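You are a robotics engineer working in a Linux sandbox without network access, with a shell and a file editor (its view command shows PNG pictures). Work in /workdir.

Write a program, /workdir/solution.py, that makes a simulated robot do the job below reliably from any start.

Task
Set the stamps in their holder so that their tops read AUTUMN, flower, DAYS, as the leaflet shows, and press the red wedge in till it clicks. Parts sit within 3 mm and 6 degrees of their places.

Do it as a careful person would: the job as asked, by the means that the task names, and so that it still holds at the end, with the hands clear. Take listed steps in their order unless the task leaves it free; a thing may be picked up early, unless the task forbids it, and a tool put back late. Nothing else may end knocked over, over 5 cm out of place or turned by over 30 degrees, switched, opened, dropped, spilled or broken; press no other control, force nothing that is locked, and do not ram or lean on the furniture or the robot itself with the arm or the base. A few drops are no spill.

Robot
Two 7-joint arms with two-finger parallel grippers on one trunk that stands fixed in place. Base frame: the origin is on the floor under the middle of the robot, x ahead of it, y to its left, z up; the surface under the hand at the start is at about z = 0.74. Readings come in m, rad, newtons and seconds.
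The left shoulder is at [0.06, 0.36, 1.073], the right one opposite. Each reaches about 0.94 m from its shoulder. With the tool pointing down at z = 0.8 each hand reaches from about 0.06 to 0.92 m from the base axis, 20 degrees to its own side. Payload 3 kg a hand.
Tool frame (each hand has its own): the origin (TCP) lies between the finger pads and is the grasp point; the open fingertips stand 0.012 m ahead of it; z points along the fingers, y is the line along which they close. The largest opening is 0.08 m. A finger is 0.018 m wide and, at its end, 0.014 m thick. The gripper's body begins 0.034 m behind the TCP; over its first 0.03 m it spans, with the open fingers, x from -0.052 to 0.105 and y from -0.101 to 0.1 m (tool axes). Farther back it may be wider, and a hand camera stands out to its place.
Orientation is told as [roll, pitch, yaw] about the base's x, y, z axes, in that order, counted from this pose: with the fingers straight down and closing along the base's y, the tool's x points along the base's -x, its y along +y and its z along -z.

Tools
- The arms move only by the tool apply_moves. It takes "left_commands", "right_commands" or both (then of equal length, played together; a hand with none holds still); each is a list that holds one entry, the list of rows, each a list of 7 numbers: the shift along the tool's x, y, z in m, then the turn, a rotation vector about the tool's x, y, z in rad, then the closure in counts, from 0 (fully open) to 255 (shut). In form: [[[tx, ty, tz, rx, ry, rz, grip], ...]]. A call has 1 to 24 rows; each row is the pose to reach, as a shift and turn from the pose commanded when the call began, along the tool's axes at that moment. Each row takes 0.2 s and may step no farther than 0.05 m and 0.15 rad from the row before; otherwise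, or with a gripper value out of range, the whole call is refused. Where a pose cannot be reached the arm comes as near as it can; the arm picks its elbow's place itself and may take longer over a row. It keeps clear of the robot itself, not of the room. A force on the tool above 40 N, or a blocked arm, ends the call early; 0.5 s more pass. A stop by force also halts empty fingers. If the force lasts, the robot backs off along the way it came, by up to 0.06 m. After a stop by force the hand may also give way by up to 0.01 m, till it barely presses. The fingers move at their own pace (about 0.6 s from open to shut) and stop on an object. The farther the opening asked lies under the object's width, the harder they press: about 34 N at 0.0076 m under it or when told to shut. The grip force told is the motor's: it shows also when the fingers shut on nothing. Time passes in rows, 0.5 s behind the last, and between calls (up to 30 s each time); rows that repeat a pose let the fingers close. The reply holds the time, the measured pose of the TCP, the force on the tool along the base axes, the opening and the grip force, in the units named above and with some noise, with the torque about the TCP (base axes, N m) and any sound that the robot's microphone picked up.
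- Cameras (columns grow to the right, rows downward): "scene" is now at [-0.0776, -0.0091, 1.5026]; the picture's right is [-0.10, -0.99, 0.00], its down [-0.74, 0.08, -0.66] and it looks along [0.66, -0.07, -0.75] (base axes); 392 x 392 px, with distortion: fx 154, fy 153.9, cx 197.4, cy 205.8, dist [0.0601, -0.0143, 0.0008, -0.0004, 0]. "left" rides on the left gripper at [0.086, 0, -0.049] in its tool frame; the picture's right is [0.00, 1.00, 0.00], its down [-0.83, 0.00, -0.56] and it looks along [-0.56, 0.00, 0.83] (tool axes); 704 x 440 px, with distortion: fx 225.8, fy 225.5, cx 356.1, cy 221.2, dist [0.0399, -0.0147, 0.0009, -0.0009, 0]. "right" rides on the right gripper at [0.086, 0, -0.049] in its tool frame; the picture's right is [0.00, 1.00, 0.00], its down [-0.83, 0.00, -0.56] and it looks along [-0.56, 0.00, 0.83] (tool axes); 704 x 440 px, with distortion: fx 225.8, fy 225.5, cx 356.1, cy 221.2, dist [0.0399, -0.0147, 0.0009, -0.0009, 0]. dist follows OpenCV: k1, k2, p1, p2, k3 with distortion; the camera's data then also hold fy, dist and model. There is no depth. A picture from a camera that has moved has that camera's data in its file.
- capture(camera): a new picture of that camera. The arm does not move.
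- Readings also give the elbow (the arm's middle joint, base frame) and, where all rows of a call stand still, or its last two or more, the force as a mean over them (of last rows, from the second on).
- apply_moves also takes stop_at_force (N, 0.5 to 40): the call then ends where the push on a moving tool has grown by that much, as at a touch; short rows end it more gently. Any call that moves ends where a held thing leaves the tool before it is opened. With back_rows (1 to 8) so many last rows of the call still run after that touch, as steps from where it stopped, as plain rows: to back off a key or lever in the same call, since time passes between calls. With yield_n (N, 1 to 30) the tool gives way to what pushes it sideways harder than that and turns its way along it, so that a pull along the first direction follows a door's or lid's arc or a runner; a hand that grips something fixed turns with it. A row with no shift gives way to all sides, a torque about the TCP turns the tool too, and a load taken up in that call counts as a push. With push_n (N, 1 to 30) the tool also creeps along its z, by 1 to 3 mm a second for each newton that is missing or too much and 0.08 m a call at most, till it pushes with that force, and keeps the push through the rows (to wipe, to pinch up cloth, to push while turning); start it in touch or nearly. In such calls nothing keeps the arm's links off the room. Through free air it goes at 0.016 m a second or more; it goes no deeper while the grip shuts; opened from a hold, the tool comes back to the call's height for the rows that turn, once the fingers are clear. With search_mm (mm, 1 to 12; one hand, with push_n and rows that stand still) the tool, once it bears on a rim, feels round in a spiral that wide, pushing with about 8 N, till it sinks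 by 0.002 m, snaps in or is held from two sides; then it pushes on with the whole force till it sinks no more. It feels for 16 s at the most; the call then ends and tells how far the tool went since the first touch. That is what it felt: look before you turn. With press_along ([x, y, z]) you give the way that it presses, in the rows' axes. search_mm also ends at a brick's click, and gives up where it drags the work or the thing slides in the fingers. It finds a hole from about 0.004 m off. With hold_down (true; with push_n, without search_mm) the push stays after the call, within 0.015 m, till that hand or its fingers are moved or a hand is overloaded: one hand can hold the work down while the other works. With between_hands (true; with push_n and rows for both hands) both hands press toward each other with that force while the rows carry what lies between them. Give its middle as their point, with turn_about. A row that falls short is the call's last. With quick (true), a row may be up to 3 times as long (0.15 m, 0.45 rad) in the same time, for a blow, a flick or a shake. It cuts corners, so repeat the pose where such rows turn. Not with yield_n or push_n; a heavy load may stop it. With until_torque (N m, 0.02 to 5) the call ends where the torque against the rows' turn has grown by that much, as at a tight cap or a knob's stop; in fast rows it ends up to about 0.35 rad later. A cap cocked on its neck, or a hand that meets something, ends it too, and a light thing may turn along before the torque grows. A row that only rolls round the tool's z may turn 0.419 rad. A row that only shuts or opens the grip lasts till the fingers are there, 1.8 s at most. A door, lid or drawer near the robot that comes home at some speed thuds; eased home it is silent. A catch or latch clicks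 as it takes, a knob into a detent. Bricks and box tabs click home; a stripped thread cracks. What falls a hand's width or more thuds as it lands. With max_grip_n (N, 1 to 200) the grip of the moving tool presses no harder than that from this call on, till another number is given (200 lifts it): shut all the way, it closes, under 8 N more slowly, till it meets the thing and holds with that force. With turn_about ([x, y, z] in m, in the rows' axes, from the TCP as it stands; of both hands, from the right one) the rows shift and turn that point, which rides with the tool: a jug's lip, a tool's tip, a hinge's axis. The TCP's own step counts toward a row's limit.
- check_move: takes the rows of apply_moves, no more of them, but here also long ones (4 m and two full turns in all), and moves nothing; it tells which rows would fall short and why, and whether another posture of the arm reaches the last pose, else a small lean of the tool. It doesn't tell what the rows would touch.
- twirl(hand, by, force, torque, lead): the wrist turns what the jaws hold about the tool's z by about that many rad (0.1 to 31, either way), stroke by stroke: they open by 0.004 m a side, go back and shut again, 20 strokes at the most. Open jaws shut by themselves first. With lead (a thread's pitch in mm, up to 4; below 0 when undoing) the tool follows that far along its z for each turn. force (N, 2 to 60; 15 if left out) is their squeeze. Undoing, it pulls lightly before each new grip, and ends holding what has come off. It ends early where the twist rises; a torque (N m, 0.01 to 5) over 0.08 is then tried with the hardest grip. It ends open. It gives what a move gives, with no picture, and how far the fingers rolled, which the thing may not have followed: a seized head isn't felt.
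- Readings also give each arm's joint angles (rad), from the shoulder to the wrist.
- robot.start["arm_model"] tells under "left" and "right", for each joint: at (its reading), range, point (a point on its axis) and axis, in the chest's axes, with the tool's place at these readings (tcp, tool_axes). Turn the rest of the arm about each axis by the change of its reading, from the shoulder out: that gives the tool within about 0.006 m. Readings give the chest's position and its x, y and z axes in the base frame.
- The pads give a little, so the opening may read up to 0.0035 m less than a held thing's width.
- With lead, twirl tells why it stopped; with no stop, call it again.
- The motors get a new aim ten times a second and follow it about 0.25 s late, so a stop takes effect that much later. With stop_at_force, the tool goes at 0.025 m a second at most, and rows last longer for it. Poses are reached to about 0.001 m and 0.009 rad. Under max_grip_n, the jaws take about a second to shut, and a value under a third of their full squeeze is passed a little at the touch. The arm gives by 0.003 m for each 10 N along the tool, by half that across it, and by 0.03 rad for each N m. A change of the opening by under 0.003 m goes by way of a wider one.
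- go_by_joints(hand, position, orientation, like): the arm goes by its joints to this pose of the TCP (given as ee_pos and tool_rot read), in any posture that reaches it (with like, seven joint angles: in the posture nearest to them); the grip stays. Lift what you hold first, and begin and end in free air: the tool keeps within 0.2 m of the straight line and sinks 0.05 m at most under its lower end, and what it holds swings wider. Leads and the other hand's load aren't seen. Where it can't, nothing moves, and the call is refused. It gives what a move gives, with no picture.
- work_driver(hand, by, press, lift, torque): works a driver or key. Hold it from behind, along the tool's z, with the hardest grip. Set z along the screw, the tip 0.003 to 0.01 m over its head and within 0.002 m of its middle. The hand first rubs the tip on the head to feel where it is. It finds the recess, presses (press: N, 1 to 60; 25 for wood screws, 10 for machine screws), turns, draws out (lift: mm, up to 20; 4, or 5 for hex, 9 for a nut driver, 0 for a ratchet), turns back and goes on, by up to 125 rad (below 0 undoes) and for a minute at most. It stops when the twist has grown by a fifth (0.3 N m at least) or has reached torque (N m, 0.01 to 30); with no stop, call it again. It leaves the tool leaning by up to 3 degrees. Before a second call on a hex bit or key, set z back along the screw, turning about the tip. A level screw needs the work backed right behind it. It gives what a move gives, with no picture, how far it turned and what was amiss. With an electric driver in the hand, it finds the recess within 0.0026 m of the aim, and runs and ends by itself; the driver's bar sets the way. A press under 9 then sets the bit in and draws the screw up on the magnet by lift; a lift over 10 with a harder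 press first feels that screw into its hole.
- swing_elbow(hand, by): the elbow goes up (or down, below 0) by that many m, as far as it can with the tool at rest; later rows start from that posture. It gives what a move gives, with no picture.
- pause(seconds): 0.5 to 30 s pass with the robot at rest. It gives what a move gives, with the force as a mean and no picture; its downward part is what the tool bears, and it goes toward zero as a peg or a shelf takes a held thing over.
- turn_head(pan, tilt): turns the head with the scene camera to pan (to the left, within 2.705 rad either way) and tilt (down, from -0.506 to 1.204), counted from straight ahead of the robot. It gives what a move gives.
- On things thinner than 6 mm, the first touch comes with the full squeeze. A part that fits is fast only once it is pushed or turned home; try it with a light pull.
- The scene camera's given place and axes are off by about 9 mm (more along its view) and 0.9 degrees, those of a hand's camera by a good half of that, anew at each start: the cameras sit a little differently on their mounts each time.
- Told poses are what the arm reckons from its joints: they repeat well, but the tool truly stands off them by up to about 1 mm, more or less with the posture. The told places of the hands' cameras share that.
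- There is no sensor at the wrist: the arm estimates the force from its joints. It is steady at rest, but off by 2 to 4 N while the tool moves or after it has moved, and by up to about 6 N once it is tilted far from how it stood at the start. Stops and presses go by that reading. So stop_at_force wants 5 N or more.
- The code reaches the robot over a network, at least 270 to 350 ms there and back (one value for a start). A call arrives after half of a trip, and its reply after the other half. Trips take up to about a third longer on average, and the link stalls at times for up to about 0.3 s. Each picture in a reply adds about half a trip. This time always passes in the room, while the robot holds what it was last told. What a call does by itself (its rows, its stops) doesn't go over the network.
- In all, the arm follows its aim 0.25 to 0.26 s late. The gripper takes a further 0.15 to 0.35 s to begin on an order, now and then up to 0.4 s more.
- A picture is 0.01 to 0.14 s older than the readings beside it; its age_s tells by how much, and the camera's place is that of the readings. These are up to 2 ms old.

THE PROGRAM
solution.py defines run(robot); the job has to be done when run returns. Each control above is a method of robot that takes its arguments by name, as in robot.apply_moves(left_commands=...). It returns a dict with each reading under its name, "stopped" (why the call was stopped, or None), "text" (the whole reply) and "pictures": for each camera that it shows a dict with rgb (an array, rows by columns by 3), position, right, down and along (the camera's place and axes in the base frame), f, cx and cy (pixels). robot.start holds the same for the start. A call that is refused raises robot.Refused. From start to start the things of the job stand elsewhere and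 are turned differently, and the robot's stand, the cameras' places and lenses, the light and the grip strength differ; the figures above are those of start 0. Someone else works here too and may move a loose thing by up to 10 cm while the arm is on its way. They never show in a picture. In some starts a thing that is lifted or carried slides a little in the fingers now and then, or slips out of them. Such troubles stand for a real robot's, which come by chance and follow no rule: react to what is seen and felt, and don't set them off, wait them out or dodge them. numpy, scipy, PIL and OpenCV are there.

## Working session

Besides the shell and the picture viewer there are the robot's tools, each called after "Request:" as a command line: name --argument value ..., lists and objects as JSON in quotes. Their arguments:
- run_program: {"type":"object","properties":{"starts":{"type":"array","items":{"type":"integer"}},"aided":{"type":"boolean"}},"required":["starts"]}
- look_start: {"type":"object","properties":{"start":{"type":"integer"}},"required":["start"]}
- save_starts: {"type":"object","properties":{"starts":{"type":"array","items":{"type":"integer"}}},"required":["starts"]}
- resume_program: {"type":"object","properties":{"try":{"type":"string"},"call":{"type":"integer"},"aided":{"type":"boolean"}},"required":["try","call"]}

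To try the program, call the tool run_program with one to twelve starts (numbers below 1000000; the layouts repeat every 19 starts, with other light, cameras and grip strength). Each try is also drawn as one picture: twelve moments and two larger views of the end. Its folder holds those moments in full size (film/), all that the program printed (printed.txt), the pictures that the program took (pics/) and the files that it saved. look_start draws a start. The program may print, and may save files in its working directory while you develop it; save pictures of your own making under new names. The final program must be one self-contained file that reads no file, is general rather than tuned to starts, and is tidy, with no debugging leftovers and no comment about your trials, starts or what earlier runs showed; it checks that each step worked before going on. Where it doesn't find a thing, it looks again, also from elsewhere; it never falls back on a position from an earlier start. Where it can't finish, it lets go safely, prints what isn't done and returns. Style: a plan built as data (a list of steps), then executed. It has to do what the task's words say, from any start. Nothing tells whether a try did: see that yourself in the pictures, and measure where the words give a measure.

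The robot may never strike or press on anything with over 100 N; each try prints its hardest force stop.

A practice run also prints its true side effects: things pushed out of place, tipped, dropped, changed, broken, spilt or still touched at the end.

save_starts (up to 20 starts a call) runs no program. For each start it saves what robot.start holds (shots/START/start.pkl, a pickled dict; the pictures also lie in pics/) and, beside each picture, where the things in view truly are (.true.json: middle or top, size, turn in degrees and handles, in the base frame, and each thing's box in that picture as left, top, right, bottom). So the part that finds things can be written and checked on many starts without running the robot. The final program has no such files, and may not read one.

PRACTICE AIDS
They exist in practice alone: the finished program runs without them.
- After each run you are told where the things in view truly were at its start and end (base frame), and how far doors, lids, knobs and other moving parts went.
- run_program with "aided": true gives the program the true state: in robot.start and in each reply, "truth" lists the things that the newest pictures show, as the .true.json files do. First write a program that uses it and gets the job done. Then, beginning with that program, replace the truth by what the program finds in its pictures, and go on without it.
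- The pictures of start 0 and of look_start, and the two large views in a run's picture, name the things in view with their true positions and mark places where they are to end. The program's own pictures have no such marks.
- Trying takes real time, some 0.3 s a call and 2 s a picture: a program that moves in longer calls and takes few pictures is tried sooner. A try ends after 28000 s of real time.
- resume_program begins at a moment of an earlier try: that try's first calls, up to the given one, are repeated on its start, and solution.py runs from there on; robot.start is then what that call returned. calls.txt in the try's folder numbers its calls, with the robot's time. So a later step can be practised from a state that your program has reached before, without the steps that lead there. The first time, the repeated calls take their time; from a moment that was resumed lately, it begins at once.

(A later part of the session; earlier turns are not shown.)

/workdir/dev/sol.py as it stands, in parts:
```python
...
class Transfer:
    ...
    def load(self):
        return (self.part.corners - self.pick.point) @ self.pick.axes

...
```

```bash
cd /workdir && cat src/e_job.py
```

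```text
# ------------------------------------------------------------------ the job

# Camera poses for the left hand, mirrored for the right: ahead of and beside the board's middle,
# height, yaw, tilt. The second set looks from elsewhere and takes in the table round the board.
SURVEYS = [[(-0.18, 0.30, 0.99, 0.0, 0.35), (-0.02, 0.30, 0.98, 0.0, 0.1), (-0.03, 0.07, 0.97, 0.0, 0.0),
            (-0.16, 0.08, 0.98, 0.0, 0.6), (-0.02, 0.22, 0.91, -1.57, 0.0), (0.03, 0.16, 0.92, -2.95, 0.0)],
           [(-0.03, 0.43, 0.97, 0.0, 0.2), (-0.24, 0.40, 0.97, 0.0, 0.5), (-0.28, 0.14, 0.97, 0.0, 0.5),
            (-0.10, 0.17, 0.95, 0.0, 0.3), (-0.07, 0.02, 0.93, 0.0, 0.0), (0.04, 0.30, 0.93, -1.57, 0.0),
            (0.02, 0.10, 0.93, -2.6, 0.0)]]
TOUCH_N, WEDGE_N, PRESS_N = 7, 14, 25
TRIES = 20      # transfers and recoveries that may be spent on one place in the row


class Job:
    """The steps of the plan and what they have found out so far."""

    def __init__(self, robot):
        self.robot = robot
        self.arms = [Arm(robot, name) for name in SIDES]
        self.labels = Labels()
        self.bench = self.planner = self.mounts = None
        self.current = None     # the transfer that is under way
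        self.lookouts = {}      # for each stamp of the row, an arm and a pose from which it was seen

    # Looking.

    def make_way(self, arm):
        for other in self.arms:
            if other is not arm and not other.pose.near(other.rest, 0.02, 0.1):
                other.move(*self.planner.route(other, other.rest))

    def travel(self, arm, goal):
        self.make_way(arm)
        arm.move(*self.planner.route(arm, goal))

    def views(self, pictures):
        return [View(picture, self.mounts[hand], hidden) for hand, picture, hidden in pictures]

    def look(self, arm):
        views = self.views([arm.picture()])
        self.labels.update(self.bench, views)
        return views[0]

    def look_around(self, part, bearings):
        arm, poses = self.planner.viewpoints(part, bearings)
        pictures = []
        for pose in poses:
            self.travel(arm, pose)
            pictures.append(arm.picture())
        views = self.views(pictures)
        self.labels.update(self.bench, views)
        return views

    def surveys(self):
        """Takes one set of pictures of the bench after the other, and each time yields all so far."""
        pictures, middle = [], self.bench.spot(0, 0, 0)
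        for poses in SURVEYS:
            for arm, (ahead, beside, z, yaw, tilt) in itertools.product(self.arms, poses):
                pose = Pose(middle + [ahead, arm.side * beside, z], arm.side * yaw, tilt)
                pose = pose.shifted(-pose.axes @ CAMERA_IN_TOOL)
                if arm.span(pose) < ARM_SPAN - 0.006:
                    arm.set_opening(FULL_OPENING)
                    self.make_way(arm)
                    if arm.follow(self.planner.route(arm, pose)) is None:
                        pictures.append(arm.picture())
            yield pictures

    def take_stock(self, views):
        self.bench.parts = [part for part in self.bench.parts if part.name in GLYPHS]
        self.labels.update(self.bench, views)
        find_blocks(self.bench, views, WEDGE)
        if self.bench.missing_stamps():
            find_blocks(self.bench, views, UNREAD)

    def find(self, place):
        """The part to work on for that place. A missing stamp may be one whose label doesn't show."""
        bench, surveys = self.bench, self.surveys()
        while not bench.named(place.name) and (place.name == WEDGE or bench.missing_stamps() > 0):
            pictures = next(surveys, None)
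            if pictures is None:
                break
            self.take_stock(self.views(pictures))
        parts = bench.named(place.name) or bench.named(UNREAD) * (place.name != WEDGE)
        if not parts:
            raise Stuck(f"the {place.name} can't be found")
        return min(parts, key=lambda part: part.distance(place.centre))

    def inspect(self, part):
        """Looks at a part that shows no label from all sides, to see how it rests and where its foot is."""
        views = self.look_around(part, part.block()[2] + np.arange(4) * np.pi / 2)
        if part not in self.bench.parts:
            return None
        self.bench.forget(part)
        score, part = fit_block(self.bench, views, part.name, part.centre)
        if score < 0.27:
            return None
        part = tell_ends(views, part)[1]
        if part.name == UNREAD and part.uprightness == 1:
            return None
        self.bench.add(part)
        return part

    # Handling.

    def next_place(self):
        """Where the next part goes, allowing for how the last stamp of the row was seen to stand."""
        bench = self.bench
        place = bench.place(len(bench.row))
        if bench.row:
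            along = place.axes[:, 0]
            off = (bench.row[-1].centre - bench.place(len(bench.row) - 1).centre) @ along
            place.centre = place.centre + np.clip(off / (1 + (place.name == WEDGE)), -0.002, 0.002) * along
        return place

    def choose(self, part, place):
        """The best transfer that the arm itself confirms it can make."""
        for transfer in itertools.islice(self.planner.transfers(part, place), 20):
            self.make_way(transfer.arm)
            beyond = next((pose for pose in (transfer.pick, transfer.put)
                           if not transfer.arm.can_follow([self.planner.hover(pose), pose])), None)
            if beyond is None:
                return transfer
            self.planner.failed.append(beyond)
        raise Stuck(f"there is no safe way to move the {part.name}")

    def approach(self, part, place):
        """Hovers over the part until a fresh picture bears the chosen transfer out. None if it is gone."""
        transfer = self.choose(part, place)
        for _ in range(3):
            planned, arm = transfer, transfer.arm
            arm.set_opening(transfer.opening)
            self.travel(arm, self.planner.hover(transfer.pick))
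            view = self.look(arm)
            if part.name not in GLYPHS and view.shows(part.centre, 0.01, 1.2 * MM):
                if OUTLINES[part.name].fit([view], part)[0] < 0.2:
                    self.bench.forget(part)
            if part not in self.bench.parts:
                return None
            transfer = self.choose(part, place)
            if transfer.arm is arm and transfer.pick.near(planned.pick, 0.01, 0.3):
                break
        return transfer

    def pick(self, transfer):
        arm = transfer.arm
        arm.set_opening(transfer.opening)
        self.travel(arm, self.planner.hover(transfer.pick))
        blocked = arm.feel(transfer.pick, TOUCH_N)
        if not blocked:
            arm.set_opening(0.0)
        if blocked or abs(arm.width - (transfer.width - 0.001)) > 0.002:
            self.planner.failed.append(transfer.pick)
            raise Mishap(f"no grip on the {transfer.part.name}")
        arm.load = transfer.load
        self.bench.forget(transfer.part)

    @staticmethod
    def check_grip(transfer):
        if transfer.arm.width < transfer.width - 0.004:
            raise Mishap(f"the {transfer.part.name} slipped out of the fingers")

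    def let_go(self, arm):
        """Opens the fingers a little and lifts them clear."""
        if arm.is_shut:
            arm.set_opening(arm.width + 0.010)
        arm.load = np.zeros((0, 3))
        clear = self.planner.hover(arm.pose.at_height(min(arm.point[2], 0.8)))
        if clear.point[2] > arm.point[2]:
            arm.move(clear)

    def set_down(self, transfer):
        arm = transfer.arm
        self.look(arm)
        if any(part.distance(transfer.result.centre) < 0.04 for part in self.bench.parts):
            raise Mishap("something has come to stand on the free spot")
        arm.feel(transfer.put.shifted(-0.006 * UP), TOUCH_N)
        self.check_grip(transfer)
        if arm.point[2] > transfer.put.point[2] + 0.012:
            self.bench.add(replace(transfer.result, name=UNREAD))
            raise Mishap("something lies on the free spot")
        self.let_go(arm)
        self.bench.add(transfer.result)
        if transfer.result.name == UNREAD and transfer.result.uprightness == 1:
            self.inspect(transfer.result)

    def insert(self, transfer):
        """Lowers the part into the slot. A stamp is then slid up to its neighbour, the wedge pressed home."""
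        arm, is_wedge = transfer.arm, transfer.part.name == WEDGE
        score, holder = shift_holder([self.look(arm)], self.bench.holder, 1, 0.0025, 0.2 * MM)
        self.bench.holder = holder if score > 0.15 else self.bench.holder
        transfer = transfer.ending_at(self.next_place())
        along, across = transfer.result.axes.T[:2]
        arm.clicked = False
        for aside in (0.0, 0.0015, -0.0015):
            entry = transfer.put.shifted(aside * across + (0 if is_wedge else INSERT_GAP) * along)
            arm.move(entry.at_height(arm.pose.point[2]))
            arm.feel(entry.shifted(-0.007 * UP), WEDGE_N if is_wedge else TOUCH_N)
            self.check_grip(transfer)
            if arm.point[2] < entry.point[2] + 0.010:
                break
            arm.move(arm.pose.shifted(0.012 * UP))
        else:
            self.planner.failed.append(transfer.put)
            raise Mishap(f"the {transfer.part.name} doesn't go into the slot")
        if not is_wedge:
            arm.feel(arm.pose.shifted(0.0007 * UP - (INSERT_GAP + 0.006) * along), TOUCH_N)
        self.let_go(arm)
        self.bench.add(transfer.result)
        if is_wedge:
            self.press_home(transfer)
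        else:
            self.look(arm)
            self.lookouts[len(self.bench.row)] = arm, arm.pose

    def press_home(self, transfer):
        """If the wedge hasn't clicked yet, presses on its top with the shut fingers."""
        arm, wedge = transfer.arm, transfer.result
        if not arm.clicked:
            home = replace(transfer.put, point=wedge.top + UP * finger_depth(transfer.put.tilt))
            home.point[:2] -= (home.axes @ [FINGER_HALF_WIDTH * -np.sign(home.tilt), 0, TIP_AHEAD])[:2]
            arm.set_opening(0.0)
            self.travel(arm, self.planner.hover(home))
            arm.feel(home.shifted(-0.006 * UP), PRESS_N)
            self.let_go(arm)
        if not arm.clicked:
            raise Stuck("the wedge is in the slot but doesn't click")
        self.bench.forget(wedge)
        self.bench.row.append(wedge)

    def recover(self):
        """Puts back what is still held, and lifts the open hand clear."""
        transfer, arm = self.current, self.current.arm
        if len(arm.load) and arm.width > transfer.width - 0.004:
            self.travel(arm, self.planner.hover(transfer.pick))
            arm.feel(transfer.pick.shifted(-0.004 * UP), TOUCH_N)
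            self.bench.add(transfer.part)
        self.let_go(arm)
        self.current = None
        self.look(arm)

    def advance(self):
        """Takes the part that is due one transfer nearer to its place, or moves aside what is in its way."""
        place = self.next_place()
        part = self.find(place)
        obstacle = self.planner.obstacle(part, place)
        if obstacle:
            part, place = obstacle, None
        part = part if part.name in GLYPHS else self.inspect(part)
        transfer = self.current = part and self.approach(part, place)
        if transfer:
            self.pick(transfer)
            self.travel(transfer.arm, self.planner.hover(transfer.put))
            self.check_grip(transfer)
            (self.insert if transfer.result is place else self.set_down)(transfer)
            self.current = None

    # The steps.

    def find_holder(self):
        holder = spot_holder([View(picture) for picture in self.robot.start["pictures"].values()])
        for pan, tilt in ((0.0, 0.85), (0.4, 0.8), (-0.4, 0.8)):
            if holder is None:
                for arm in self.arms:
                    arm.move(arm.rest.at_height(1.1))
                self.robot.turn_head(pan=pan, tilt=tilt)
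                holder = spot_holder([View(self.robot.capture(camera="scene")["pictures"]["scene"])])
        if holder is None:
            raise Stuck("the holder isn't in sight")
        self.bench = Bench(holder)
        self.planner = Planner(self.bench, self.arms)

    def survey_bench(self):
        """Calibrates the hand cameras, measures the holder and finds the parts."""
        bench = self.bench
        for pictures in self.surveys():
            views = [View(picture, hidden=hidden) for _, picture, hidden in pictures]
            bench.board = bench.holder = measure_holder(views, bench.holder)[1]
            self.mounts = calibrate(self.labels, bench, pictures)
            if self.mounts:
                break
        else:
            raise Stuck("too few stamps are in sight to calibrate the cameras")
        views = self.views(pictures)
        score, holder = measure_holder(views, bench.holder)
        if score < 0.25:
            raise Stuck("the holder isn't where it was seen, with its mark at the right")
        bench.board = bench.holder = holder
        self.take_stock(views)

    def fill_place(self, index):
        """Works on until the part of that number has been seen, or heard, to be in its place."""
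        bench = self.bench
        for _ in range(TRIES):
            try:
                (self.recover if self.current else self.advance)()
            except Mishap as mishap:
                print(f"Trying again: {mishap}")
            for stamp in [part for part in bench.parts if part.name in GLYPHS and bench.is_seated(part, index)]:
                bench.forget(stamp)
                bench.row.append(stamp)
            if len(bench.row) > index:
                return
        raise Stuck(f"the {bench.place(index).name} won't go to its place")

    def check_row(self):
        """Reads the whole row once more before it is locked, from where its stamps were put in."""
        bench, views = self.bench, []
        for index, stamp in enumerate(bench.row):
            for lookout in (None, min(index + 2, len(ROW) - 1), index):
                if lookout in self.lookouts:
                    arm, pose = self.lookouts[lookout]
                    self.travel(arm, pose)
                    views.append(self.look(arm))
                score, seen = self.labels.fit(views, stamp.name, stamp.top, heading(stamp.axes[:, 0]))
                if score > STILL_THERE and bench.is_seated(seen, index):
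                    break
            else:
                raise Stuck(f"stamp {index + 1}, {stamp.name}, is no longer seen in its place")

    def clear_hands(self):
        if self.current:
            self.recover()
        for arm in self.arms:
            arm.move(*self.planner.route(arm, arm.rest))


@dataclass
class Step:
    title: str
    action: Callable
    arguments: tuple = ()


PLAN = [Step("find the holder", Job.find_holder),
        Step("survey the bench", Job.survey_bench),
        *[Step(f"set stamp {index + 1}, {name}", Job.fill_place, (index,)) for index, name in enumerate(ROW)],
        Step("check the row", Job.check_row),
        Step("press the wedge in", Job.fill_place, (len(ROW),)),
        Step("take the hands clear", Job.clear_hands)]


def run(robot):
    job, troubles = Job(robot), (Stuck, Mishap, robot.Refused)
    for number, step in enumerate(PLAN):
        try:
            step.action(job, *step.arguments)
        except troubles as trouble:
            print(f"Stopped: {trouble}. Not done: {'; '.join(left.title for left in PLAN[number:])}.")
            if job.planner:
                with contextlib.suppress(*troubles):
                    job.clear_hands()
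            return
    print("The stamps are set and the wedge has clicked.")
```

```bash
cd /workdir && cat src/b_vision.py
```

```text
# ------------------------------------------------------------------ pictures

class Camera:
    """A pinhole with distortion. `mount` corrects its told place and axes: a shift and a turn."""

    def __init__(self, picture, mount):
        axes = np.column_stack([picture["right"], picture["down"], picture["along"]])
        self.position = picture["position"] + axes @ mount[:3]
        self.axes = axes @ Rotation.from_rotvec(mount[3:]).as_matrix()
        self.focal = np.array([picture["f"], picture.get("fy", picture["f"])])
        self.middle = np.array([picture["cx"], picture["cy"]])
        self.dist = [float(term) for term in picture.get("dist", np.zeros(5))]

    def project(self, points):
        x, y, depth = self.axes.T @ (points - self.position).reshape(-1, 3).T
        x, y = (x, y) / np.maximum(depth, 1e-4)
        r2 = np.minimum(x * x + y * y, 4.0)
        k1, k2, p1, p2, k3 = self.dist
        gain = 1 + r2 * (k1 + r2 * (k2 + r2 * k3))
        gain += 2 * (p2 * x + p1 * y)
        return np.stack([(x * gain + p2 * r2) * self.focal[0] + self.middle[0],
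                         (y * gain + p1 * r2) * self.focal[1] + self.middle[1]], -1).reshape(*points.shape[:-1], 2)

    def cast(self, point, z):
        """Where the line of sight through `point` is at height z."""
        sight = point - self.position
        return self.position + sight * (z - self.position[2]) / sight[2]

    def coarseness(self, points):
        """The length of a pixel on a level surface."""
        sight = self.position - points
        return (sight ** 2).sum(-1) / np.maximum(sight[..., 2], 1e-4) / self.focal[0]


class View(Camera):
    """A picture as maps of brightness and hue. `hidden` lists convex bodies that block the sight."""

    def __init__(self, picture, mount=np.zeros(6), hidden=()):
        super().__init__(picture, mount)
        rgb = np.asarray(picture["rgb"], np.float32)
        red, green, blue = cv2.split(cv2.GaussianBlur(rgb, (0, 0), 0.6) + 4)
        self.grey = rgb[..., 1].copy()
        self.warm, self.red = (red - blue) / (red + blue), (red - green) / (red + green)
        rows, columns = np.indices(self.grey.shape)
        self.clear = np.uint8(np.hypot(columns - self.middle[0], rows - self.middle[1]) < 1.6 * self.focal[0])
        for body in hidden:
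            cv2.fillConvexPoly(self.clear, cv2.convexHull(self.project(body).astype(np.int32)), 0)
        self.clear = cv2.erode(self.clear, np.ones((5, 5), np.uint8), borderValue=0)
        self.warm -= np.median(self.warm[self.clear > 0])
        self.red -= np.median(self.red[self.clear > 0])

    def sample(self, image, points):
        pixels = self.project(np.atleast_2d(points)).astype(np.float32)
        return cv2.remap(image, pixels.reshape(-1, pixels.shape[-2], 2), None,
                         cv2.INTER_LINEAR).reshape(points.shape[:-1])

    def sees(self, points):
        return (self.sample(self.clear, points) > 0) & ((points - self.position) @ self.axes[:, 2] > 0)

    def shows(self, point, radius, coarsest):
        """Whether a level patch is in full view, not too slanted and sharp enough."""
        sight = self.position - point
        return (self.coarseness(point) < coarsest and sight[2] > 0.4 * np.linalg.norm(sight)
                and self.sees(point + grid((-radius, 0, radius), (-radius, 0, radius), [0])).all())


def level_grid(middle, reach, step, z):
    """A square of points at height z, as an array of rows and columns."""
    ticks = np.arange(-reach, reach, step)
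    x, y = np.meshgrid(middle[0] + ticks, middle[1] + ticks, indexing="ij")
    return np.stack([x, y, np.full_like(x, z)], -1)


# ------------------------------------------------------------------ reading the labels

READABLE, STILL_THERE = 0.905, 0.86     # correlations at which a label counts as read, and as seen again


def draw_glyph(name, u, v, blur):
    """The brightness of a label at (u, v) millimetres from its middle."""
    canvas = np.zeros((320, 320), np.uint8)
    strokes = [np.round(np.array(stroke) * 10 + 160).astype(np.int32) for stroke in GLYPHS[name]]
    cv2.polylines(canvas, strokes, False, 255, 28 if name == FLOWER else 23)
    canvas[:86] = canvas[235:] = 0
    soft = cv2.GaussianBlur(canvas.astype(np.float32), (0, 0), blur * 10)
    return 255 - cv2.remap(soft, np.float32(u * 10 + 160), np.float32(v * 10 + 160), cv2.INTER_LINEAR)


def standardise(values, shades):
    """Scales rows to unit length, after taking out their mean and the slope that a shadow gives them."""
    for shade in shades:
        values = values - (values * shade).sum(-1, keepdims=True) * shade
    return unit(values)


class Labels:
    """Finds the labels of standing stamps by correlation with the glyphs."""

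    def __init__(self):
        self.u, self.v = grid(np.linspace(-7.2, 7.2, 21), np.linspace(-9, 9, 27)).T
        self.shades = unit(np.array([np.ones_like(self.u), self.u, self.v]))
        self.glyphs = {name: np.vstack([draw_glyph(name, self.u[None], self.v[None], blur)
                                        for blur in (0.35, 0.6, 0.95)]) for name in GLYPHS}
        self.yaws = np.radians(np.arange(0, 360, 10))
        u, v = self.turned(-self.yaws, *grid(range(-11, 12), range(-11, 12)).T)
        self.masks = np.float32((abs(u) < 7.3) & (abs(v) < 9.3))
        self.mask_shades = np.float32(unit(self.masks * [np.ones_like(u), u, v]))
        bank = np.array([draw_glyph(name, u, v, 0.8) for name in GLYPHS])
        self.bank = standardise(bank * self.masks, self.mask_shades).reshape(-1, 23 * 23)

    @staticmethod
    def turned(yaws, u, v):
        cos, sin = np.cos(yaws)[:, None], np.sin(yaws)[:, None]
        return cos * u - sin * v, sin * u + cos * v

    def spot(self, view, z):
        """Likely labels in one picture, taken to be at height z: (score, point, [(name, yaw), ...])."""
        plane = level_grid(view.position, 0.26, MM, z)
        usable = np.uint8(view.sees(plane) & (view.coarseness(plane) < 2.0 * MM))
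        usable = cv2.erode(usable, np.ones((17, 17), np.uint8)) > 0
        grey = cv2.GaussianBlur(view.sample(view.grey, plane), (0, 0), 0.6) + 4
        ink = 1 - grey / cv2.morphologyEx(grey, cv2.MORPH_CLOSE, np.ones((7, 7), np.uint8))
        ink = cv2.blur(ink * (ink > 0.1), (15, 15))
        likely = usable & (ink > 0.035) & (ink > 0.7 * cv2.dilate(ink, np.ones((9, 9), np.uint8)))
        cells = np.argwhere(likely[11:-11, 11:-11])
        patches = np.lib.stride_tricks.sliding_window_view(grey, (23, 23))[tuple(cells.T)].reshape(-1, 23 * 23)
        patches = patches - patches.mean(1, keepdims=True)
        spread = patches ** 2 @ self.masks.T - sum((patches @ shade.T) ** 2 for shade in self.mask_shades)
        scores = (patches @ self.bank.T).reshape(-1, len(GLYPHS), len(self.yaws)) / np.sqrt(spread + 500)[:, None]
        best, found = scores.max((1, 2)), []
        while best.size and best.max() > 0.78:
            peak = np.argmax(best)
            apart = np.linalg.norm(cells - cells[peak], axis=1)
            guesses = [(name, self.yaws[np.argmax(row)]) for name, row in zip(GLYPHS, scores[apart < 2.5].max(0))
                       if row.max() > best[peak] - 0.08]
            found.append((best[peak], plane[tuple(cells[peak] + 11)], guesses))
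            best = np.where(apart < 13, 0, best)
        return found

    def fit(self, views, name, top, yaw):
        """Refines a guess at a label in all the pictures that show it: (score, stamp)."""
        views = [view for view in views if view.shows(top, 0.008, 2.0 * MM)]
        if not views:
            return 0.0, None
        weights = [view.coarseness(top) ** -2 for view in views]
        plane, templates = level_grid(top, 20 * MM, 0.4 * MM, top[2]), standardise(self.glyphs[name], self.shades)
        patches = [view.sample(view.grey, plane) + 4 for view in views]
        blend = np.float32(np.average([patch / patch[35:65, 35:65].mean() for patch in patches], 0, weights))

        def cut(patch, poses):
            x, y = np.array(self.turned(poses[:, 2], self.u, self.v)) + poses.T[:2, :, None]
            return cv2.remap(patch, np.float32(y / 0.4 + 50), np.float32(x / 0.4 + 50), cv2.INTER_LINEAR)

        def score(poses, patch=blend):
            return (standardise(np.sqrt(cut(patch, poses)), self.shades) @ templates.T).max(1)

        pose, _ = climb(score, [0, 0, yaw], [0.8, 0.8, 0.06])
        alike = {"S": [0, np.pi], FLOWER: [0, -np.pi / 3, np.pi / 3]}.get(name, [0])
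        pose, _ = max((climb(score, pose + [0, 0, other], [0.3, 0.3, 0.03], 3) for other in alike),
                      key=lambda result: result[1])
        paper, ink = self.glyphs[name][0] > 230, self.glyphs[name][0] < 50
        grey = cut(blend, pose[None])[0]
        warm, red = (np.average([cut(view.sample(getattr(view, hue), plane), pose[None])[0] for view in views],
                                0, weights) for hue in ("warm", "red"))
        label_like = (warm[paper].mean() < 0.19 and grey[ink].mean() < 0.7 * grey[paper].mean()
                      and (name != FLOWER or red[ink].mean() > red[paper].mean() + 0.1))
        value = np.average([score(pose[None], patch)[0] for patch in patches], 0, weights)
        return value * label_like, Part(name, top + np.r_[pose[:2] * MM, -HEIGHT / 2], turn(UP, pose[2]))

    def update(self, bench, views):
        """Brings the bench's standing stamps up to date with what the pictures show."""
        for part in [part for part in bench.row + bench.parts if part.name in GLYPHS]:
            close = [view for view in views if view.shows(part.top, 0.013, 1.3 * MM)]
            score, fitted = self.fit(close, part.name, part.top, heading(part.axes[:, 0]))
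            if score > STILL_THERE:
                part.centre, part.axes = fitted.centre, fitted.axes
            elif close:
                bench.forget(part)
        heights = HEIGHT + np.unique([TABLE_Z, *np.array(bench.fixtures())[:, 5]])
        spots = [(*spot, view) for view in views for spot in self.spot(view, BOARD_Z + HEIGHT - 0.004)]
        for _, point, guesses, view in sorted(spots, key=lambda spot: -spot[0]):
            if any(part.name in GLYPHS and part.distance(view.cast(point, part.top[2])) < 0.011
                   for part in bench.row + bench.parts):
                continue
            tops = [view.cast(point, z) for z in heights]
            fits = [self.fit(views, name, top, yaw) for top in tops
                    if np.isclose(bench.levels(top), top[2] - HEIGHT).any() for name, yaw in guesses]
            score, stamp = max(fits, key=lambda fit: fit[0], default=(0.0, None))
            if score > READABLE:
                bench.add(stamp)


def calibrate(labels, bench, pictures):
    """Finds the hand cameras' mounts from where the same labels show in several pictures."""
    top, marks, sightings = BOARD_Z + HEIGHT, [], []
    for number, (hand, picture, hidden) in enumerate(pictures):
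        view = View(picture, hidden=hidden)
        for _, point, guesses in labels.spot(view, top):
            score, stamp = max((labels.fit([view], name, point, yaw) for name, yaw in guesses),
                               key=lambda fit: fit[0])
            if score < READABLE or bench.levels(stamp.top) != [BOARD_Z]:
                continue
            same = [k for k, mark in enumerate(marks) if mark.name == stamp.name and mark.distance(point) < 0.02]
            marks += [] if same else [stamp]
            sightings.append((number, same[0] if same else len(marks) - 1, *view.project(stamp.top)))
    hands = sorted({hand for hand, _, _ in pictures})
    usual = np.array([0.004] * 3 + [0.009] * 3)
    sightings = np.array(sightings).reshape(-1, 4)

    def errors(values):
        mounts = dict(zip(hands, values[:6 * len(hands)].reshape(-1, 6) * usual))
        tops = np.array([mark.top for mark in marks]) + np.c_[values[6 * len(hands):].reshape(-1, 2) * MM,
                                                              np.zeros(len(marks))]
        misses = []
        for number, (hand, picture, _) in enumerate(pictures):
            seen = sightings[sightings[:, 0] == number]
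            misses.append(Camera(picture, mounts[hand]).project(tops[seen[:, 1].astype(int)]) - seen[:, 2:])
        return np.r_[values[:6 * len(hands)], np.vstack(misses).ravel() / 0.3]

    if len(sightings) < len(marks) + 6 * len(hands):
        return None
    values = least_squares(errors, np.zeros(6 * len(hands) + 2 * len(marks)), loss="soft_l1", f_scale=1.5).x
    return dict(zip(hands, values[:6 * len(hands)].reshape(-1, 6) * usual))


# ------------------------------------------------------------------ finding things by their outline

class Outline:
    """Rates poses of a convex body by the step in hue across its outline in the pictures."""

    def __init__(self, corners, hue, contrast, spacing):
        self.hue, self.contrast = hue, contrast
        hull, samples = ConvexHull(corners), []
        normals = hull.equations[:, :3]
        for face, side in itertools.product(range(len(normals)), range(3)):
            other = hull.neighbors[face, side]
            if other > face and normals[face] @ normals[other] < 0.9999:
                a, b = corners[np.delete(hull.simplices[face], side)]
                count = int(np.clip(np.linalg.norm(b - a) / spacing, 1, 24))
                samples += [(a + (b - a) * (k + 0.5) / count, b - a, normals[face], normals[other])
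                            for k in range(count)]
        self.points, self.edges, self.left, self.right = np.array(samples).transpose(1, 0, 2)

    def score(self, views, centres, axes, margin=0.0):
        total, count = 0.0, 1e-6
        for view in views:
            sight = self.points - (view.position - centres)[:, None] @ axes
            on_outline = (sight * self.left).sum(-1) * (sight * self.right).sum(-1) < 0
            across = np.cross(self.edges, sight)
            across *= np.sign((across * (self.left + self.right)).sum(-1, keepdims=True))
            width = np.maximum(margin, 1.3 * np.linalg.norm(sight, axis=-1, keepdims=True) / view.focal[0])
            across *= width / (np.linalg.norm(across, axis=-1, keepdims=True) + 1e-12)
            inner, outer = (centres[:, None] + (self.points + side * across) @ axes.transpose(0, 2, 1)
                            for side in (-1, 1))
            counted = on_outline & view.sees(outer)
            hue = getattr(view, self.hue)
            total += (np.tanh((view.sample(hue, inner) - view.sample(hue, outer)) / self.contrast) * counted).sum(1)
            count += counted.sum(1)
        return total / np.maximum(count, 0.2 * len(self.points))

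    def fit(self, views, part, slack=0.0, yaws=(0.0,)):
        """Shifts and turns the part on its surface, searching `slack` around: (score, fitted part)."""
        def moved(poses):
            return part.centre + poses * [1, 1, 0], turn(UP, poses[:, 2]) @ part.axes

        pose, swing = np.zeros(3), 2 * MM / part.size.max()
        if slack:
            shifts = np.linspace(-slack, slack, 5)
            poses = grid(shifts, shifts, yaws)
            pose = poses[np.argmax(self.score(views, *moved(poses), slack / 2))]
            pose, _ = climb(lambda p: self.score(views, *moved(p), 2.5 * MM), pose, [2 * MM, 2 * MM, 2 * swing], 2)
        pose, score = climb(lambda p: self.score(views, *moved(p)), pose, [0.8 * MM, 0.8 * MM, swing], 3)
        centres, axes = moved(pose[None])
        return score, Part(part.name, centres[0], axes[0])


def tapered_corners(size, foot, taper):
    """The corners of a block that narrows to the size `foot` over the last `taper` of its height."""
    body = box_corners(size - UP * taper) + UP * taper / 2
    return np.vstack([body, grid((-0.5, 0.5), (-0.5, 0.5), [-0.5]) * [*foot, size[2]]])


OUTLINES = {HOLDER: Outline(box_corners(HOLDER_SIZE), "red", -0.2, 0.003),
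            WEDGE: Outline(tapered_corners(WEDGE_SIZE, (0.008, 0.022), 0.009), "red", 0.45, 0.004),
            UNREAD: Outline(tapered_corners(STAMP_SIZE, (0.015, 0.019), 0.003), "warm", 0.2, 0.004)}


def spot_holder(views):
    """The long teal holder, roughly, from pictures of the whole table; None if none shows it."""
    fits = []
    for view in views:
        plane = level_grid((0.65, 0.0), 0.65, 0.003, RIM_Z - 0.005)
        teal = np.uint8(view.sees(plane) & (view.sample(view.red, plane) < -0.09))
        count, blobs = cv2.connectedComponents(cv2.morphologyEx(teal, cv2.MORPH_CLOSE, np.ones((9, 9), np.uint8)))
        for points in (plane[blobs == k] for k in range(1, count)):
            axes = np.linalg.svd(points - points.mean(0), full_matrices=False)[2]
            extent = np.ptp(points @ axes.T, axis=0)
            if 0.18 < extent[0] < 0.33 and extent[1] < 0.08:
                along = axes[0] * -np.sign(axes[0, 1])
                guess = Part(HOLDER, np.r_[points.mean(0)[:2], RIM_Z - HOLDER_SIZE[2] / 2], turn(UP, heading(along)))
                fits.append(OUTLINES[HOLDER].fit([view], guess, 0.016, (-0.04, 0.0, 0.04)))
    score, holder = max(fits, key=lambda fit: fit[0], default=(0, None))
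    return holder if score > 0.2 else None


def shift_holder(views, holder, axis, reach, step, yaws=(0.0,)):
    """Tries every shift of the holder along one of its axes, at each yaw: (score, holder at the best)."""
    shifts, yaws = grid(np.arange(-reach, reach, step), yaws).T
    centres, axes = holder.centre + np.outer(shifts, holder.axes[:, axis]), turn(UP, yaws) @ holder.axes
    scores = OUTLINES[HOLDER].score(views, centres, axes, step)
    return scores.max(), Part(HOLDER, centres[np.argmax(scores)], axes[np.argmax(scores)])


def measure_holder(views, holder):
    """The holder in the hand cameras' pictures, by its outline and its red mark: (score, holder)."""
    holder = shift_holder(views, holder, 1, 0.05, 2 * MM, np.linspace(-0.06, 0.06, 7))[1]
    holder = OUTLINES[HOLDER].fit(views, holder)[1]
    shifts = np.outer(np.arange(-0.045, 0.045, MM), holder.axes[:, 0])
    marks = holder.top + TRIANGLE_X * holder.axes[:, 0] + shifts
    seen = np.array([view.sees(marks) for view in views])
    redness = (seen * [view.sample(view.red, marks) for view in views]).sum(0) / np.maximum(seen.sum(0), 1)
    holder = replace(holder, centre=holder.centre + shifts[np.argmax(np.convolve(redness, np.ones(5), "same"))])
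    score, holder = OUTLINES[HOLDER].fit(views, shift_holder(views, holder, 0, 0.006, 0.5 * MM)[1])
    return score * (redness.max() > 0.05), holder


LYING = [turn([0, 1, 0], np.pi / 2), turn([0, 1, 0], np.pi / 2) @ turn(UP, np.pi / 2)]
END_FOR_END = turn([0, 1, 0], np.pi)


def fit_block(bench, views, name, point):
    """The wedge, or a stamp that shows no label, near `point`, however it rests: (score, part)."""
    views = sorted((view for view in views if view.shows(point, 0.006, 3.0 * MM)),
                   key=lambda view: view.coarseness(point))[:5]
    fits = []
    for level, axes in itertools.product(bench.levels(point) if views else [], [np.eye(3)] + LYING):
        guess = Part(name, point, axes)
        guess.centre = np.r_[point[:2], level + guess.half_height]
        fits.append(OUTLINES[name].fit(views, guess, 0.008, np.radians(range(0, 180, 20))))
    return max(fits, key=lambda fit: fit[0], default=(0.0, None))


def tell_ends(views, part):
    """Refits a block with its foot at the right end: the wedge's taper or a stamp's red rubber."""
    outline = OUTLINES[part.name]
    fits = [outline.fit(views, replace(part, axes=part.axes @ flip)) for flip in (np.eye(3), END_FOR_END)]
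    if part.name == WEDGE:
        return max(fits, key=lambda fit: fit[0])
    rubber_on_top = 0.0
    for view, end in itertools.product(views, (-1, 1)):
        face = part.centre + grid((-0.004, 0, 0.004), (-0.005, 0, 0.005), [end * HEIGHT / 2]) @ part.axes.T
        sight = view.position - face[4]
        facing = max(end * part.axes[:, 2] @ sight / np.linalg.norm(sight) - 0.2, 0) * view.sees(face).all()
        rubber_on_top += end * facing * (view.sample(view.red, face).mean() - 0.15)
    return fits[int(rubber_on_top > 0)]


def find_blocks(bench, views, name):
    """Adds to the bench the wedge, or the stamps that show no label, found by their colour."""
    outline, fits = OUTLINES[name], []
    for level in (TABLE_Z, BOARD_Z):
        plane = level_grid(bench.spot(0, 0, 0), 0.55, 0.003, level + 0.010)
        total, count = np.zeros((2, *plane.shape[:2]), np.float32)
        for view in views:
            seen = view.sees(plane) & (view.coarseness(plane) < 3.0 * MM)
            total += seen * np.clip(view.sample(getattr(view, outline.hue), plane) / outline.contrast, -0.5, 1.3)
            count += seen
        colour = cv2.morphologyEx(total / np.maximum(count, 1), cv2.MORPH_TOPHAT, np.ones((15, 15)))
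        colour = cv2.GaussianBlur(colour, (0, 0), 1.3)
        for point in plane[(colour > 0.4) & (colour == cv2.dilate(colour, np.ones((9, 9))))]:
            if level in bench.levels(point) and bench.clearances(point[None], 0, bench.blocks()[1:]).min() > 0.002:
                fits.append(fit_block(bench, views, name, point))
    for score, part in sorted(fits, key=lambda fit: -fit[0]):
        if score > 0.33 and all(part.room(other.centre) > 0.005 for other in bench.row + bench.parts):
            bench.add(part)
            if name == WEDGE:
                break
```

```bash
cd /workdir && ls dev runs; cat dev/mk.py dev/s.sh dev/ed.py dev/rp.py dev/u4.py; cat dev/rec*.py 2>/dev/null
```

```text
dev:
W.pkl
base.py
base2.py
cals.pkl
det.pkl
ed.py
mean.pkl
mk.py
mont.py
mp.py
rp.py
s.sh
sol.py
t1.py
t2.py
t3.py
t4.py
t5.py
t6.py
t7.py
t8.py
t9.py
truths.py
u1.py
u2.py
u3.py
u4.py
u5.py
u6.py
u7.py
u8.py
vis0.py
vis1.py
wrap.py

runs:
002_start1
003_start0
004_start0
005_start1
006_start0
006_start14
006_start3
006_start7
007_start0
007_start1
007_start18
007_start7
008_start19
008_start20
008_start22
008_start24
008_start30
008_start37
009_start22
010_start21
010_start23
010_start25
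010_start27
010_start29
010_start33
010_start41
010_start43
import glob,sys
src=''.join(open(f).read() for f in sorted(glob.glob('/workdir/src/*.py')))
open('/workdir/dev/sol.py','w').write(src)
if len(sys.argv)>1: open('/workdir/solution.py','w').write(src+(open('/workdir/dev/wrap.py').read() if sys.argv[1]=='dev' else ''))
#!/bin/bash
# summary of a run's logs
for d in /workdir/runs/$1_start*; do echo "== $(basename $d) adv $(grep -c ADVANCE $d/log.txt) stock $(grep -c STOCK $d/log.txt) checks $(grep -c 'CHECK [lr]' $d/log.txt) $(tail -1 $d/log.txt)"; grep -E "MISHAP|lost|^ROW|Traceback|Error|heard|'stopped': '[^t]" $d/log.txt | grep -v "MISHAP in \(advance\|choose\|inspect\|fill\)XX" | cut -c1-${2:-230} | head -${3:-10}; done
def sub(f,*pairs):
    f='/workdir/'+f; s=open(f).read()
    for a,b in pairs:
        assert s.count(a)==1,(f,a,s.count(a))
        s=s.replace(a,b)
    open(f,'w').write(s)
import sys, pickle, glob, numpy as np, cv2
sys.path.insert(0,'/workdir/dev')
from sol import *
def nm(t): return "wedge" if "wedge" in t else "flower" if "flower" in t else "holder" if "holder" in t else t[7:8].upper()
def load(run):
    """list of dict(n, hand, pic, hidden, truth, width)"""
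    rec=pickle.load(open(f'/workdir/runs/{run}/rec.pkl','rb'))
    files=[f for f in sorted(glob.glob(f'/workdir/runs/{run}/pics/*.png'),key=lambda f:int(f.split('/')[-1].split('_')[0])) if not f.split('/')[-1].startswith('000')]
    out=[]; k=0; state={}
    for n,(m,kw,rep) in enumerate(rec):
        state.update({a:b for a,b in rep.items() if a.startswith(('left_','right_'))})
        if m=='capture':
            h=kw['camera']; pic=dict(rep['pictures'][h]); pic['rgb']=cv2.imread(files[k])[:,:,::-1]; f=files[k]; k+=1
            if h=='scene': continue
            p=np.array(state[h+'_ee_pos']); ax=Rotation.from_euler("xyz",state[h+'_tool_rot']).as_matrix()@TOOL_DOWN
            hid=[p+b@ax.T for b in np.split(finger_points(state[h+'_width']),2)]
            out.append(dict(n=n,hand=h,pic=pic,hidden=hid,truth=rep.get('truth'),width=state[h+'_width'],file=f,point=p,axes=ax))
    return rec,out
def setup(run,all=True):
    count=open(f'/workdir/runs/{run}/log.txt').read().split('STOCK')[0].count(' pic ')
    rec,P=load(run); P=P if all else P[:count]
    st=rec[0][2]; pics={}
    for c,p in st['pictures'].items():
        p=dict(p); p['rgb']=cv2.imread(f'/workdir/runs/{run}/pics/000_{c}.png')[:,:,::-1]; pics[c]=p
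    bench=Bench(spot_holder([View(p) for p in pics.values()])); L=Labels(); bench.rough=bench.holder
    S=[(p['hand'],p['pic'],p['hidden']) for p in P[:count]]
    views=[View(b,hidden=c) for a,b,c in S]
    bench.board=bench.holder=measure_holder(views,bench.holder)[1]; bench.first=bench.holder
    mounts=calibrate(L,bench,S)
    for p in P: p['view']=View(p['pic'],mounts[p['hand']],p['hidden'])
    bench.views=[p['view'] for p in P[:count]]; bench.score,bench.holder=measure_holder(bench.views,bench.holder); bench.board=bench.holder
    return rec,P,bench,L
import sys,time,glob,json; sys.path.insert(0,'/workdir/dev')
from rp import *
class Fake:
    start={'chest position':[0,0,1.073]}
    for n,s in (('left',1),('right',-1)): start.update({n+'_ee_pos':[.35,.5*s,1.],n+'_tool_rot':[0,0,0],n+'_width':.08})
def truth(s):
    T={}
    for f in glob.glob(f'/workdir/shots/{s}/**/*.true.json',recursive=True):
        d=json.load(open(f)); d=d if isinstance(d,list) else d['things']
        for t in d: T[(t['name'],tuple(t['centre']))]=t
    return list(T.values())
def mk(s,flip=0,dx=0):
    T=truth(s); hb=[np.array(t['centre'])-o for t in T for k,o in (('board',0),('letter r',[.01,-.15,0]),('letter o',[-.1,.15,0]),('letter e',[-.045,.26,0])) if k in t['name']][0]
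    b=Bench(Part(HOLDER,np.r_[hb[0]+.075+dx,hb[1],.7685],turn(UP,-np.pi/2)))
    for t in T:
        if not t['name'].startswith(('letter','flower','locking')): continue
        n,c,yaw=nm(t['name']),np.array(t['centre'],float),t['yaw']; ax=turn(UP,np.radians(yaw))
        if t['tilt']>5:
            h=round((c[2]-.74)*2,3)
            ax=ax@turn([1,0,0],np.pi/2) if h>.021 else turn(UP,np.radians(yaw-90 if n!='wedge' else yaw-40))@LYING[0]
            if flip: ax=ax@END_FOR_END
        b.parts.append(Part(n,c+[dx,0,0],ax))
    return b
def sim(s,flip,dx):
    b=mk(s,flip,dx); arms=[Arm(Fake,n) for n in SIDES]; P=Planner(b,arms); o=[]; t0=time.time()
    for i in range(12):
        pl=b.place(i); w=''
        if not b.named(pl.name): b.row.append(pl); continue
        for k in range(5):
            part=min(b.named(pl.name),key=lambda p:p.distance(pl.centre))
            ob=P.obstacle(part,pl)
            if ob: part=ob; w+='['+ob.name+']'
            t=next(P.transfers(part,None if ob else pl),None)
            if t is None: break
            w+=f"{'' if t.result is pl else '~' if t.result.uprightness==part.uprightness else '^'}{t.arm.name[0]}{np.degrees(t.pick.tilt):.0f}{'' if abs(t.put.tilt-t.pick.tilt)<.01 else '>%.0f'%np.degrees(t.put.tilt)}({t.cost:.0f})"
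            b.forget(part)
            if t.result is pl: break
            b.add(t.result)
        if t is None or t.result is not pl: w+='FAIL'; b.forget(t.result if t else part)
        b.row.append(pl); o.append(pl.name[0]+':'+w)
    print(s,' '.join(o),'%.0fs'%(time.time()-t0),flush=True)
if __name__=='__main__':
    for s in ([int(a) for a in sys.argv[3:]] or range(19)): sim(s,int(sys.argv[1]),float(sys.argv[2])*MM)
```

```bash
cd /workdir && cat dev/wrap.py; python3 - <<'E'
import pickle
st=pickle.load(open('shots/0/start.pkl','rb'))
import pprint
pprint.pprint(st['arm_model'],width=200)
print([k for k in st])
E
```

```text
# ---- development recorder
import pickle as _pk, traceback as _tb, time as _tm
_LOG = open("log.txt", "w"); _REC = []; _S = {"n": 0, "pic": 0, "truth": None, "clock": 0}
def _r(x, k=1000, d=1): return np.round(np.array(x, float) * k, d).tolist()
def _log(*a): _LOG.write(" ".join(map(str, a)) + "\n"); _LOG.flush()
def _nm(t): return "wedge" if "wedge" in t else "flower" if "flower" in t else "holder" if "holder" in t else t[7].upper()
def _d(p):
    s = f"{p.name} {_r(p.centre)} yaw {np.degrees(heading(p.axes[:, 0])):.0f} up {p.uprightness}"
    T = [t for t in _S["truth"] or [] if t["name"].startswith(("letter", "flower", "locking", "stamp holder")) and (("holder" in t["name"]) == (p.name == HOLDER))]
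    if T:
        t = min(T, key=lambda t: np.linalg.norm(t["centre"] - p.centre))
        s += f" [true {_nm(t['name'])} err {_r(p.centre - t['centre'])} yaw {t['yaw']} tilt {t['tilt']}]"
    return s
class _Rec:
    def __init__(s, r): s.r = r; s.start = r.start; s.Refused = r.Refused; _REC.append(("start", {}, s.strip(r.start)))
    def strip(s, rep):
        rep = dict(rep)
        if rep.get("truth"): _S["truth"] = rep["truth"]
        rep["pictures"] = {c: {k: v for k, v in p.items() if k != "rgb"} for c, p in (rep.get("pictures") or {}).items()}
        return rep
    def __getattr__(s, m):
        def call(**kw):
            rep = getattr(s.r, m)(**kw); _S["n"] += 1; _S["clock"] = rep.get("clock", _S["clock"]); _REC.append((m, kw, s.strip(rep)))
            if m == "apply_moves":
                h = "left" if "left_commands" in kw else "right"; rows = kw[h + "_commands"][0]
                ex = {k: str(v)[:90] for k, v in rep.items() if v and not k.startswith(("left_", "right_", "chest", "head", "truth", "text", "pictures", "clock", "stopped in", "stops so")) and "joints allow" not in k}
                if "as was asked" in (rep["stopped"] or ""): ex["stopped"] = "touch"
                _log(f"    #{_S['n']} {rep['clock']:.0f}s {h[0]} n{len(rows)}{' F' if 'stop_at_force' in kw else ''} p{_r(rep[h+'_ee_pos'])} r{_r(rep[h+'_tool_rot'], 57.3, 0)} f{rep[h+'_ft_force']} w{rep[h+'_width']*1000:.1f} q4,7={rep[h+'_joint angles'][3]},{rep[h+'_joint angles'][6]}", ex or "")
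            elif m == "capture": _S["pic"] += 1; _log(f"    #{_S['n']} pic {_S['pic']} {kw}")
            elif any("would fall short" in k for k in rep): _log(f"    #{_S['n']} CHECK", rep["text"][:200])
            return rep
        return call
def _trace(cls, name, after=None, before=None):
    f = getattr(cls, name)
    def g(self, *a, **k):
        if before: _log(before(self, *a))
        try: out = f(self, *a, **k)
        except Mishap as e: _log("  MISHAP in", name, e); raise
        if after: _log(after(self, out, *a))
        return out
    setattr(cls, name, g)
def _t(t): return f"{t.arm.name} pick {_r(t.pick.point)} {np.degrees(t.pick.yaw):.0f}/{np.degrees(t.pick.tilt):.0f} put {_r(t.put.point)} {np.degrees(t.put.yaw):.0f}/{np.degrees(t.put.tilt):.0f} w{t.width} cost {t.cost:.1f}"
_trace(Job, "advance", before=lambda s: f"ADVANCE {len(s.bench.row)} {(ROW + [WEDGE])[len(s.bench.row)]} t={_S['clock']:.0f}")
_trace(Job, "choose", after=lambda s, t, p, pl: f"  choose {_d(p)} -> {'SLOT' if t.result is pl else 'spot'} {_t(t)}")
_trace(Job, "inspect", after=lambda s, o, p: f"  inspected {p.name} -> {o and _d(o)}")
_trace(Job, "take_stock", after=lambda s, o, v: "STOCK " + _d(s.bench.holder) + "\n" + "\n".join("   " + _d(p) for p in s.bench.parts))
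_trace(Job, "insert", after=lambda s, o, *v: "  holder " + _d(s.bench.holder))
_trace(Job, "fill_place", after=lambda s, o, i: f"  seated {i}: {_d(s.bench.row[i])}")
_trace(Job, "check_row", before=lambda s: "CHECK_ROW", after=lambda s, o: "ROW " + " ".join(f"{p.name}{_r((p.centre - s.bench.place(i).centre)[:2])}" for i, p in enumerate(s.bench.row)))
_forget = Bench.forget
def _f(s, p):
    if p in s.parts and _tb.extract_stack()[-2].name in ("update", "approach"): _log("  lost", _d(p))
    _forget(s, p)
Bench.forget = _f
for _s in PLAN: _s.action = getattr(Job, _s.action.__name__)
_run = run
def run(robot):
    t0 = _tm.time()
    try: _run(_Rec(robot))
    except Exception: _log(_tb.format_exc()); print(_tb.format_exc()[-600:])
    _log("END real", round(_tm.time() - t0), "cpu", round(_tm.process_time())); _pk.dump(_REC, open("rec.pkl", "wb"))
{'left': {'at': [0.12287, 0.06946, 0.05969, 1.90677, -0.00367, 1.16553, 0.18378],
          'axis': [[0.0, 0.0, -1.0], [0.1226, 0.9925, 0.0], [-0.069, 0.0085, -0.9976], [0.1815, 0.9834, -0.0041], [-0.9034, 0.1684, 0.3944], [0.1829, 0.9831, -0.0007], [0.0004, 0.0007, 1.0]],
          'point': [[0.06, 0.36, 0.0], [0.06, 0.36, 0.0], [0.0818, 0.3573, 0.3152], [0.1627, 0.3423, 0.3095], [0.5417, 0.2721, 0.2339], [0.5417, 0.2721, 0.2339], [0.6282, 0.2559, 0.1269]],
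          'range': [[-2.86234, 2.86234], [-1.72788, 1.72788], [-2.86234, 2.86234], [0.10472, 3.03687], [-2.86234, 2.86234], [-0.57596, 3.12414], [-3.64774, 2.07694]],
          'slides': [False, False, False, False, False, False, False],
          'tcp': [0.6281, 0.2559, 0.0269],
          'tool_axes': [[-1.0, 0.0002, 0.0004], [0.0002, 1.0, -0.0007], [-0.0004, -0.0007, -1.0]]},
 'right': {'at': [0.26477, 0.1878, 0.0836, 1.91183, -0.01937, 1.04249, 0.35675],
           'axis': [[0.0, 0.0, 1.0], [-0.2617, 0.9651, 0.0], [0.1802, 0.0489, 0.9824], [-0.34, 0.9403, 0.0156], [0.8096, 0.301, -0.5039], [-0.3492, 0.9371, -0.0011], [0.0005, -0.001, -1.0]],
           'point': [[0.06, -0.36, 0.0], [0.06, -0.36, 0.0], [0.1169, -0.3446, 0.3104], [0.1931, -0.3168, 0.2951], [0.5435, -0.1881, 0.1728], [0.5435, -0.1881, 0.1728], [0.626, -0.1575, 0.0658]],
           'range': [[-2.86234, 2.86234], [-1.72788, 1.72788], [-2.86234, 2.86234], [0.10472, 3.03687], [-2.86234, 2.86234], [-0.57596, 3.12414], [-3.64774, 2.07694]],
           'slides': [False, False, False, False, False, False, False],
           'tcp': [0.626, -0.1576, -0.0342],
           'tool_axes': [[-1.0, 0.0001, -0.0005], [0.0001, 1.0, -0.001], [0.0005, -0.001, -1.0]]}}
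['stopped', 'text', 'clock', 'left_ee_pos', 'left_tool_rot', 'left_ft_force', 'left_wrist_torque', 'left_width', 'left_grasp_force', 'left_joint angles', 'left_elbow', 'right_ee_pos', 'right_tool_rot', 'right_ft_force', 'right_wrist_torque', 'right_width', 'right_grasp_force', 'right_joint angles', 'right_elbow', 'chest position', 'chest axes', 'head pan, tilt', 'pictures', 'arm_model']
```

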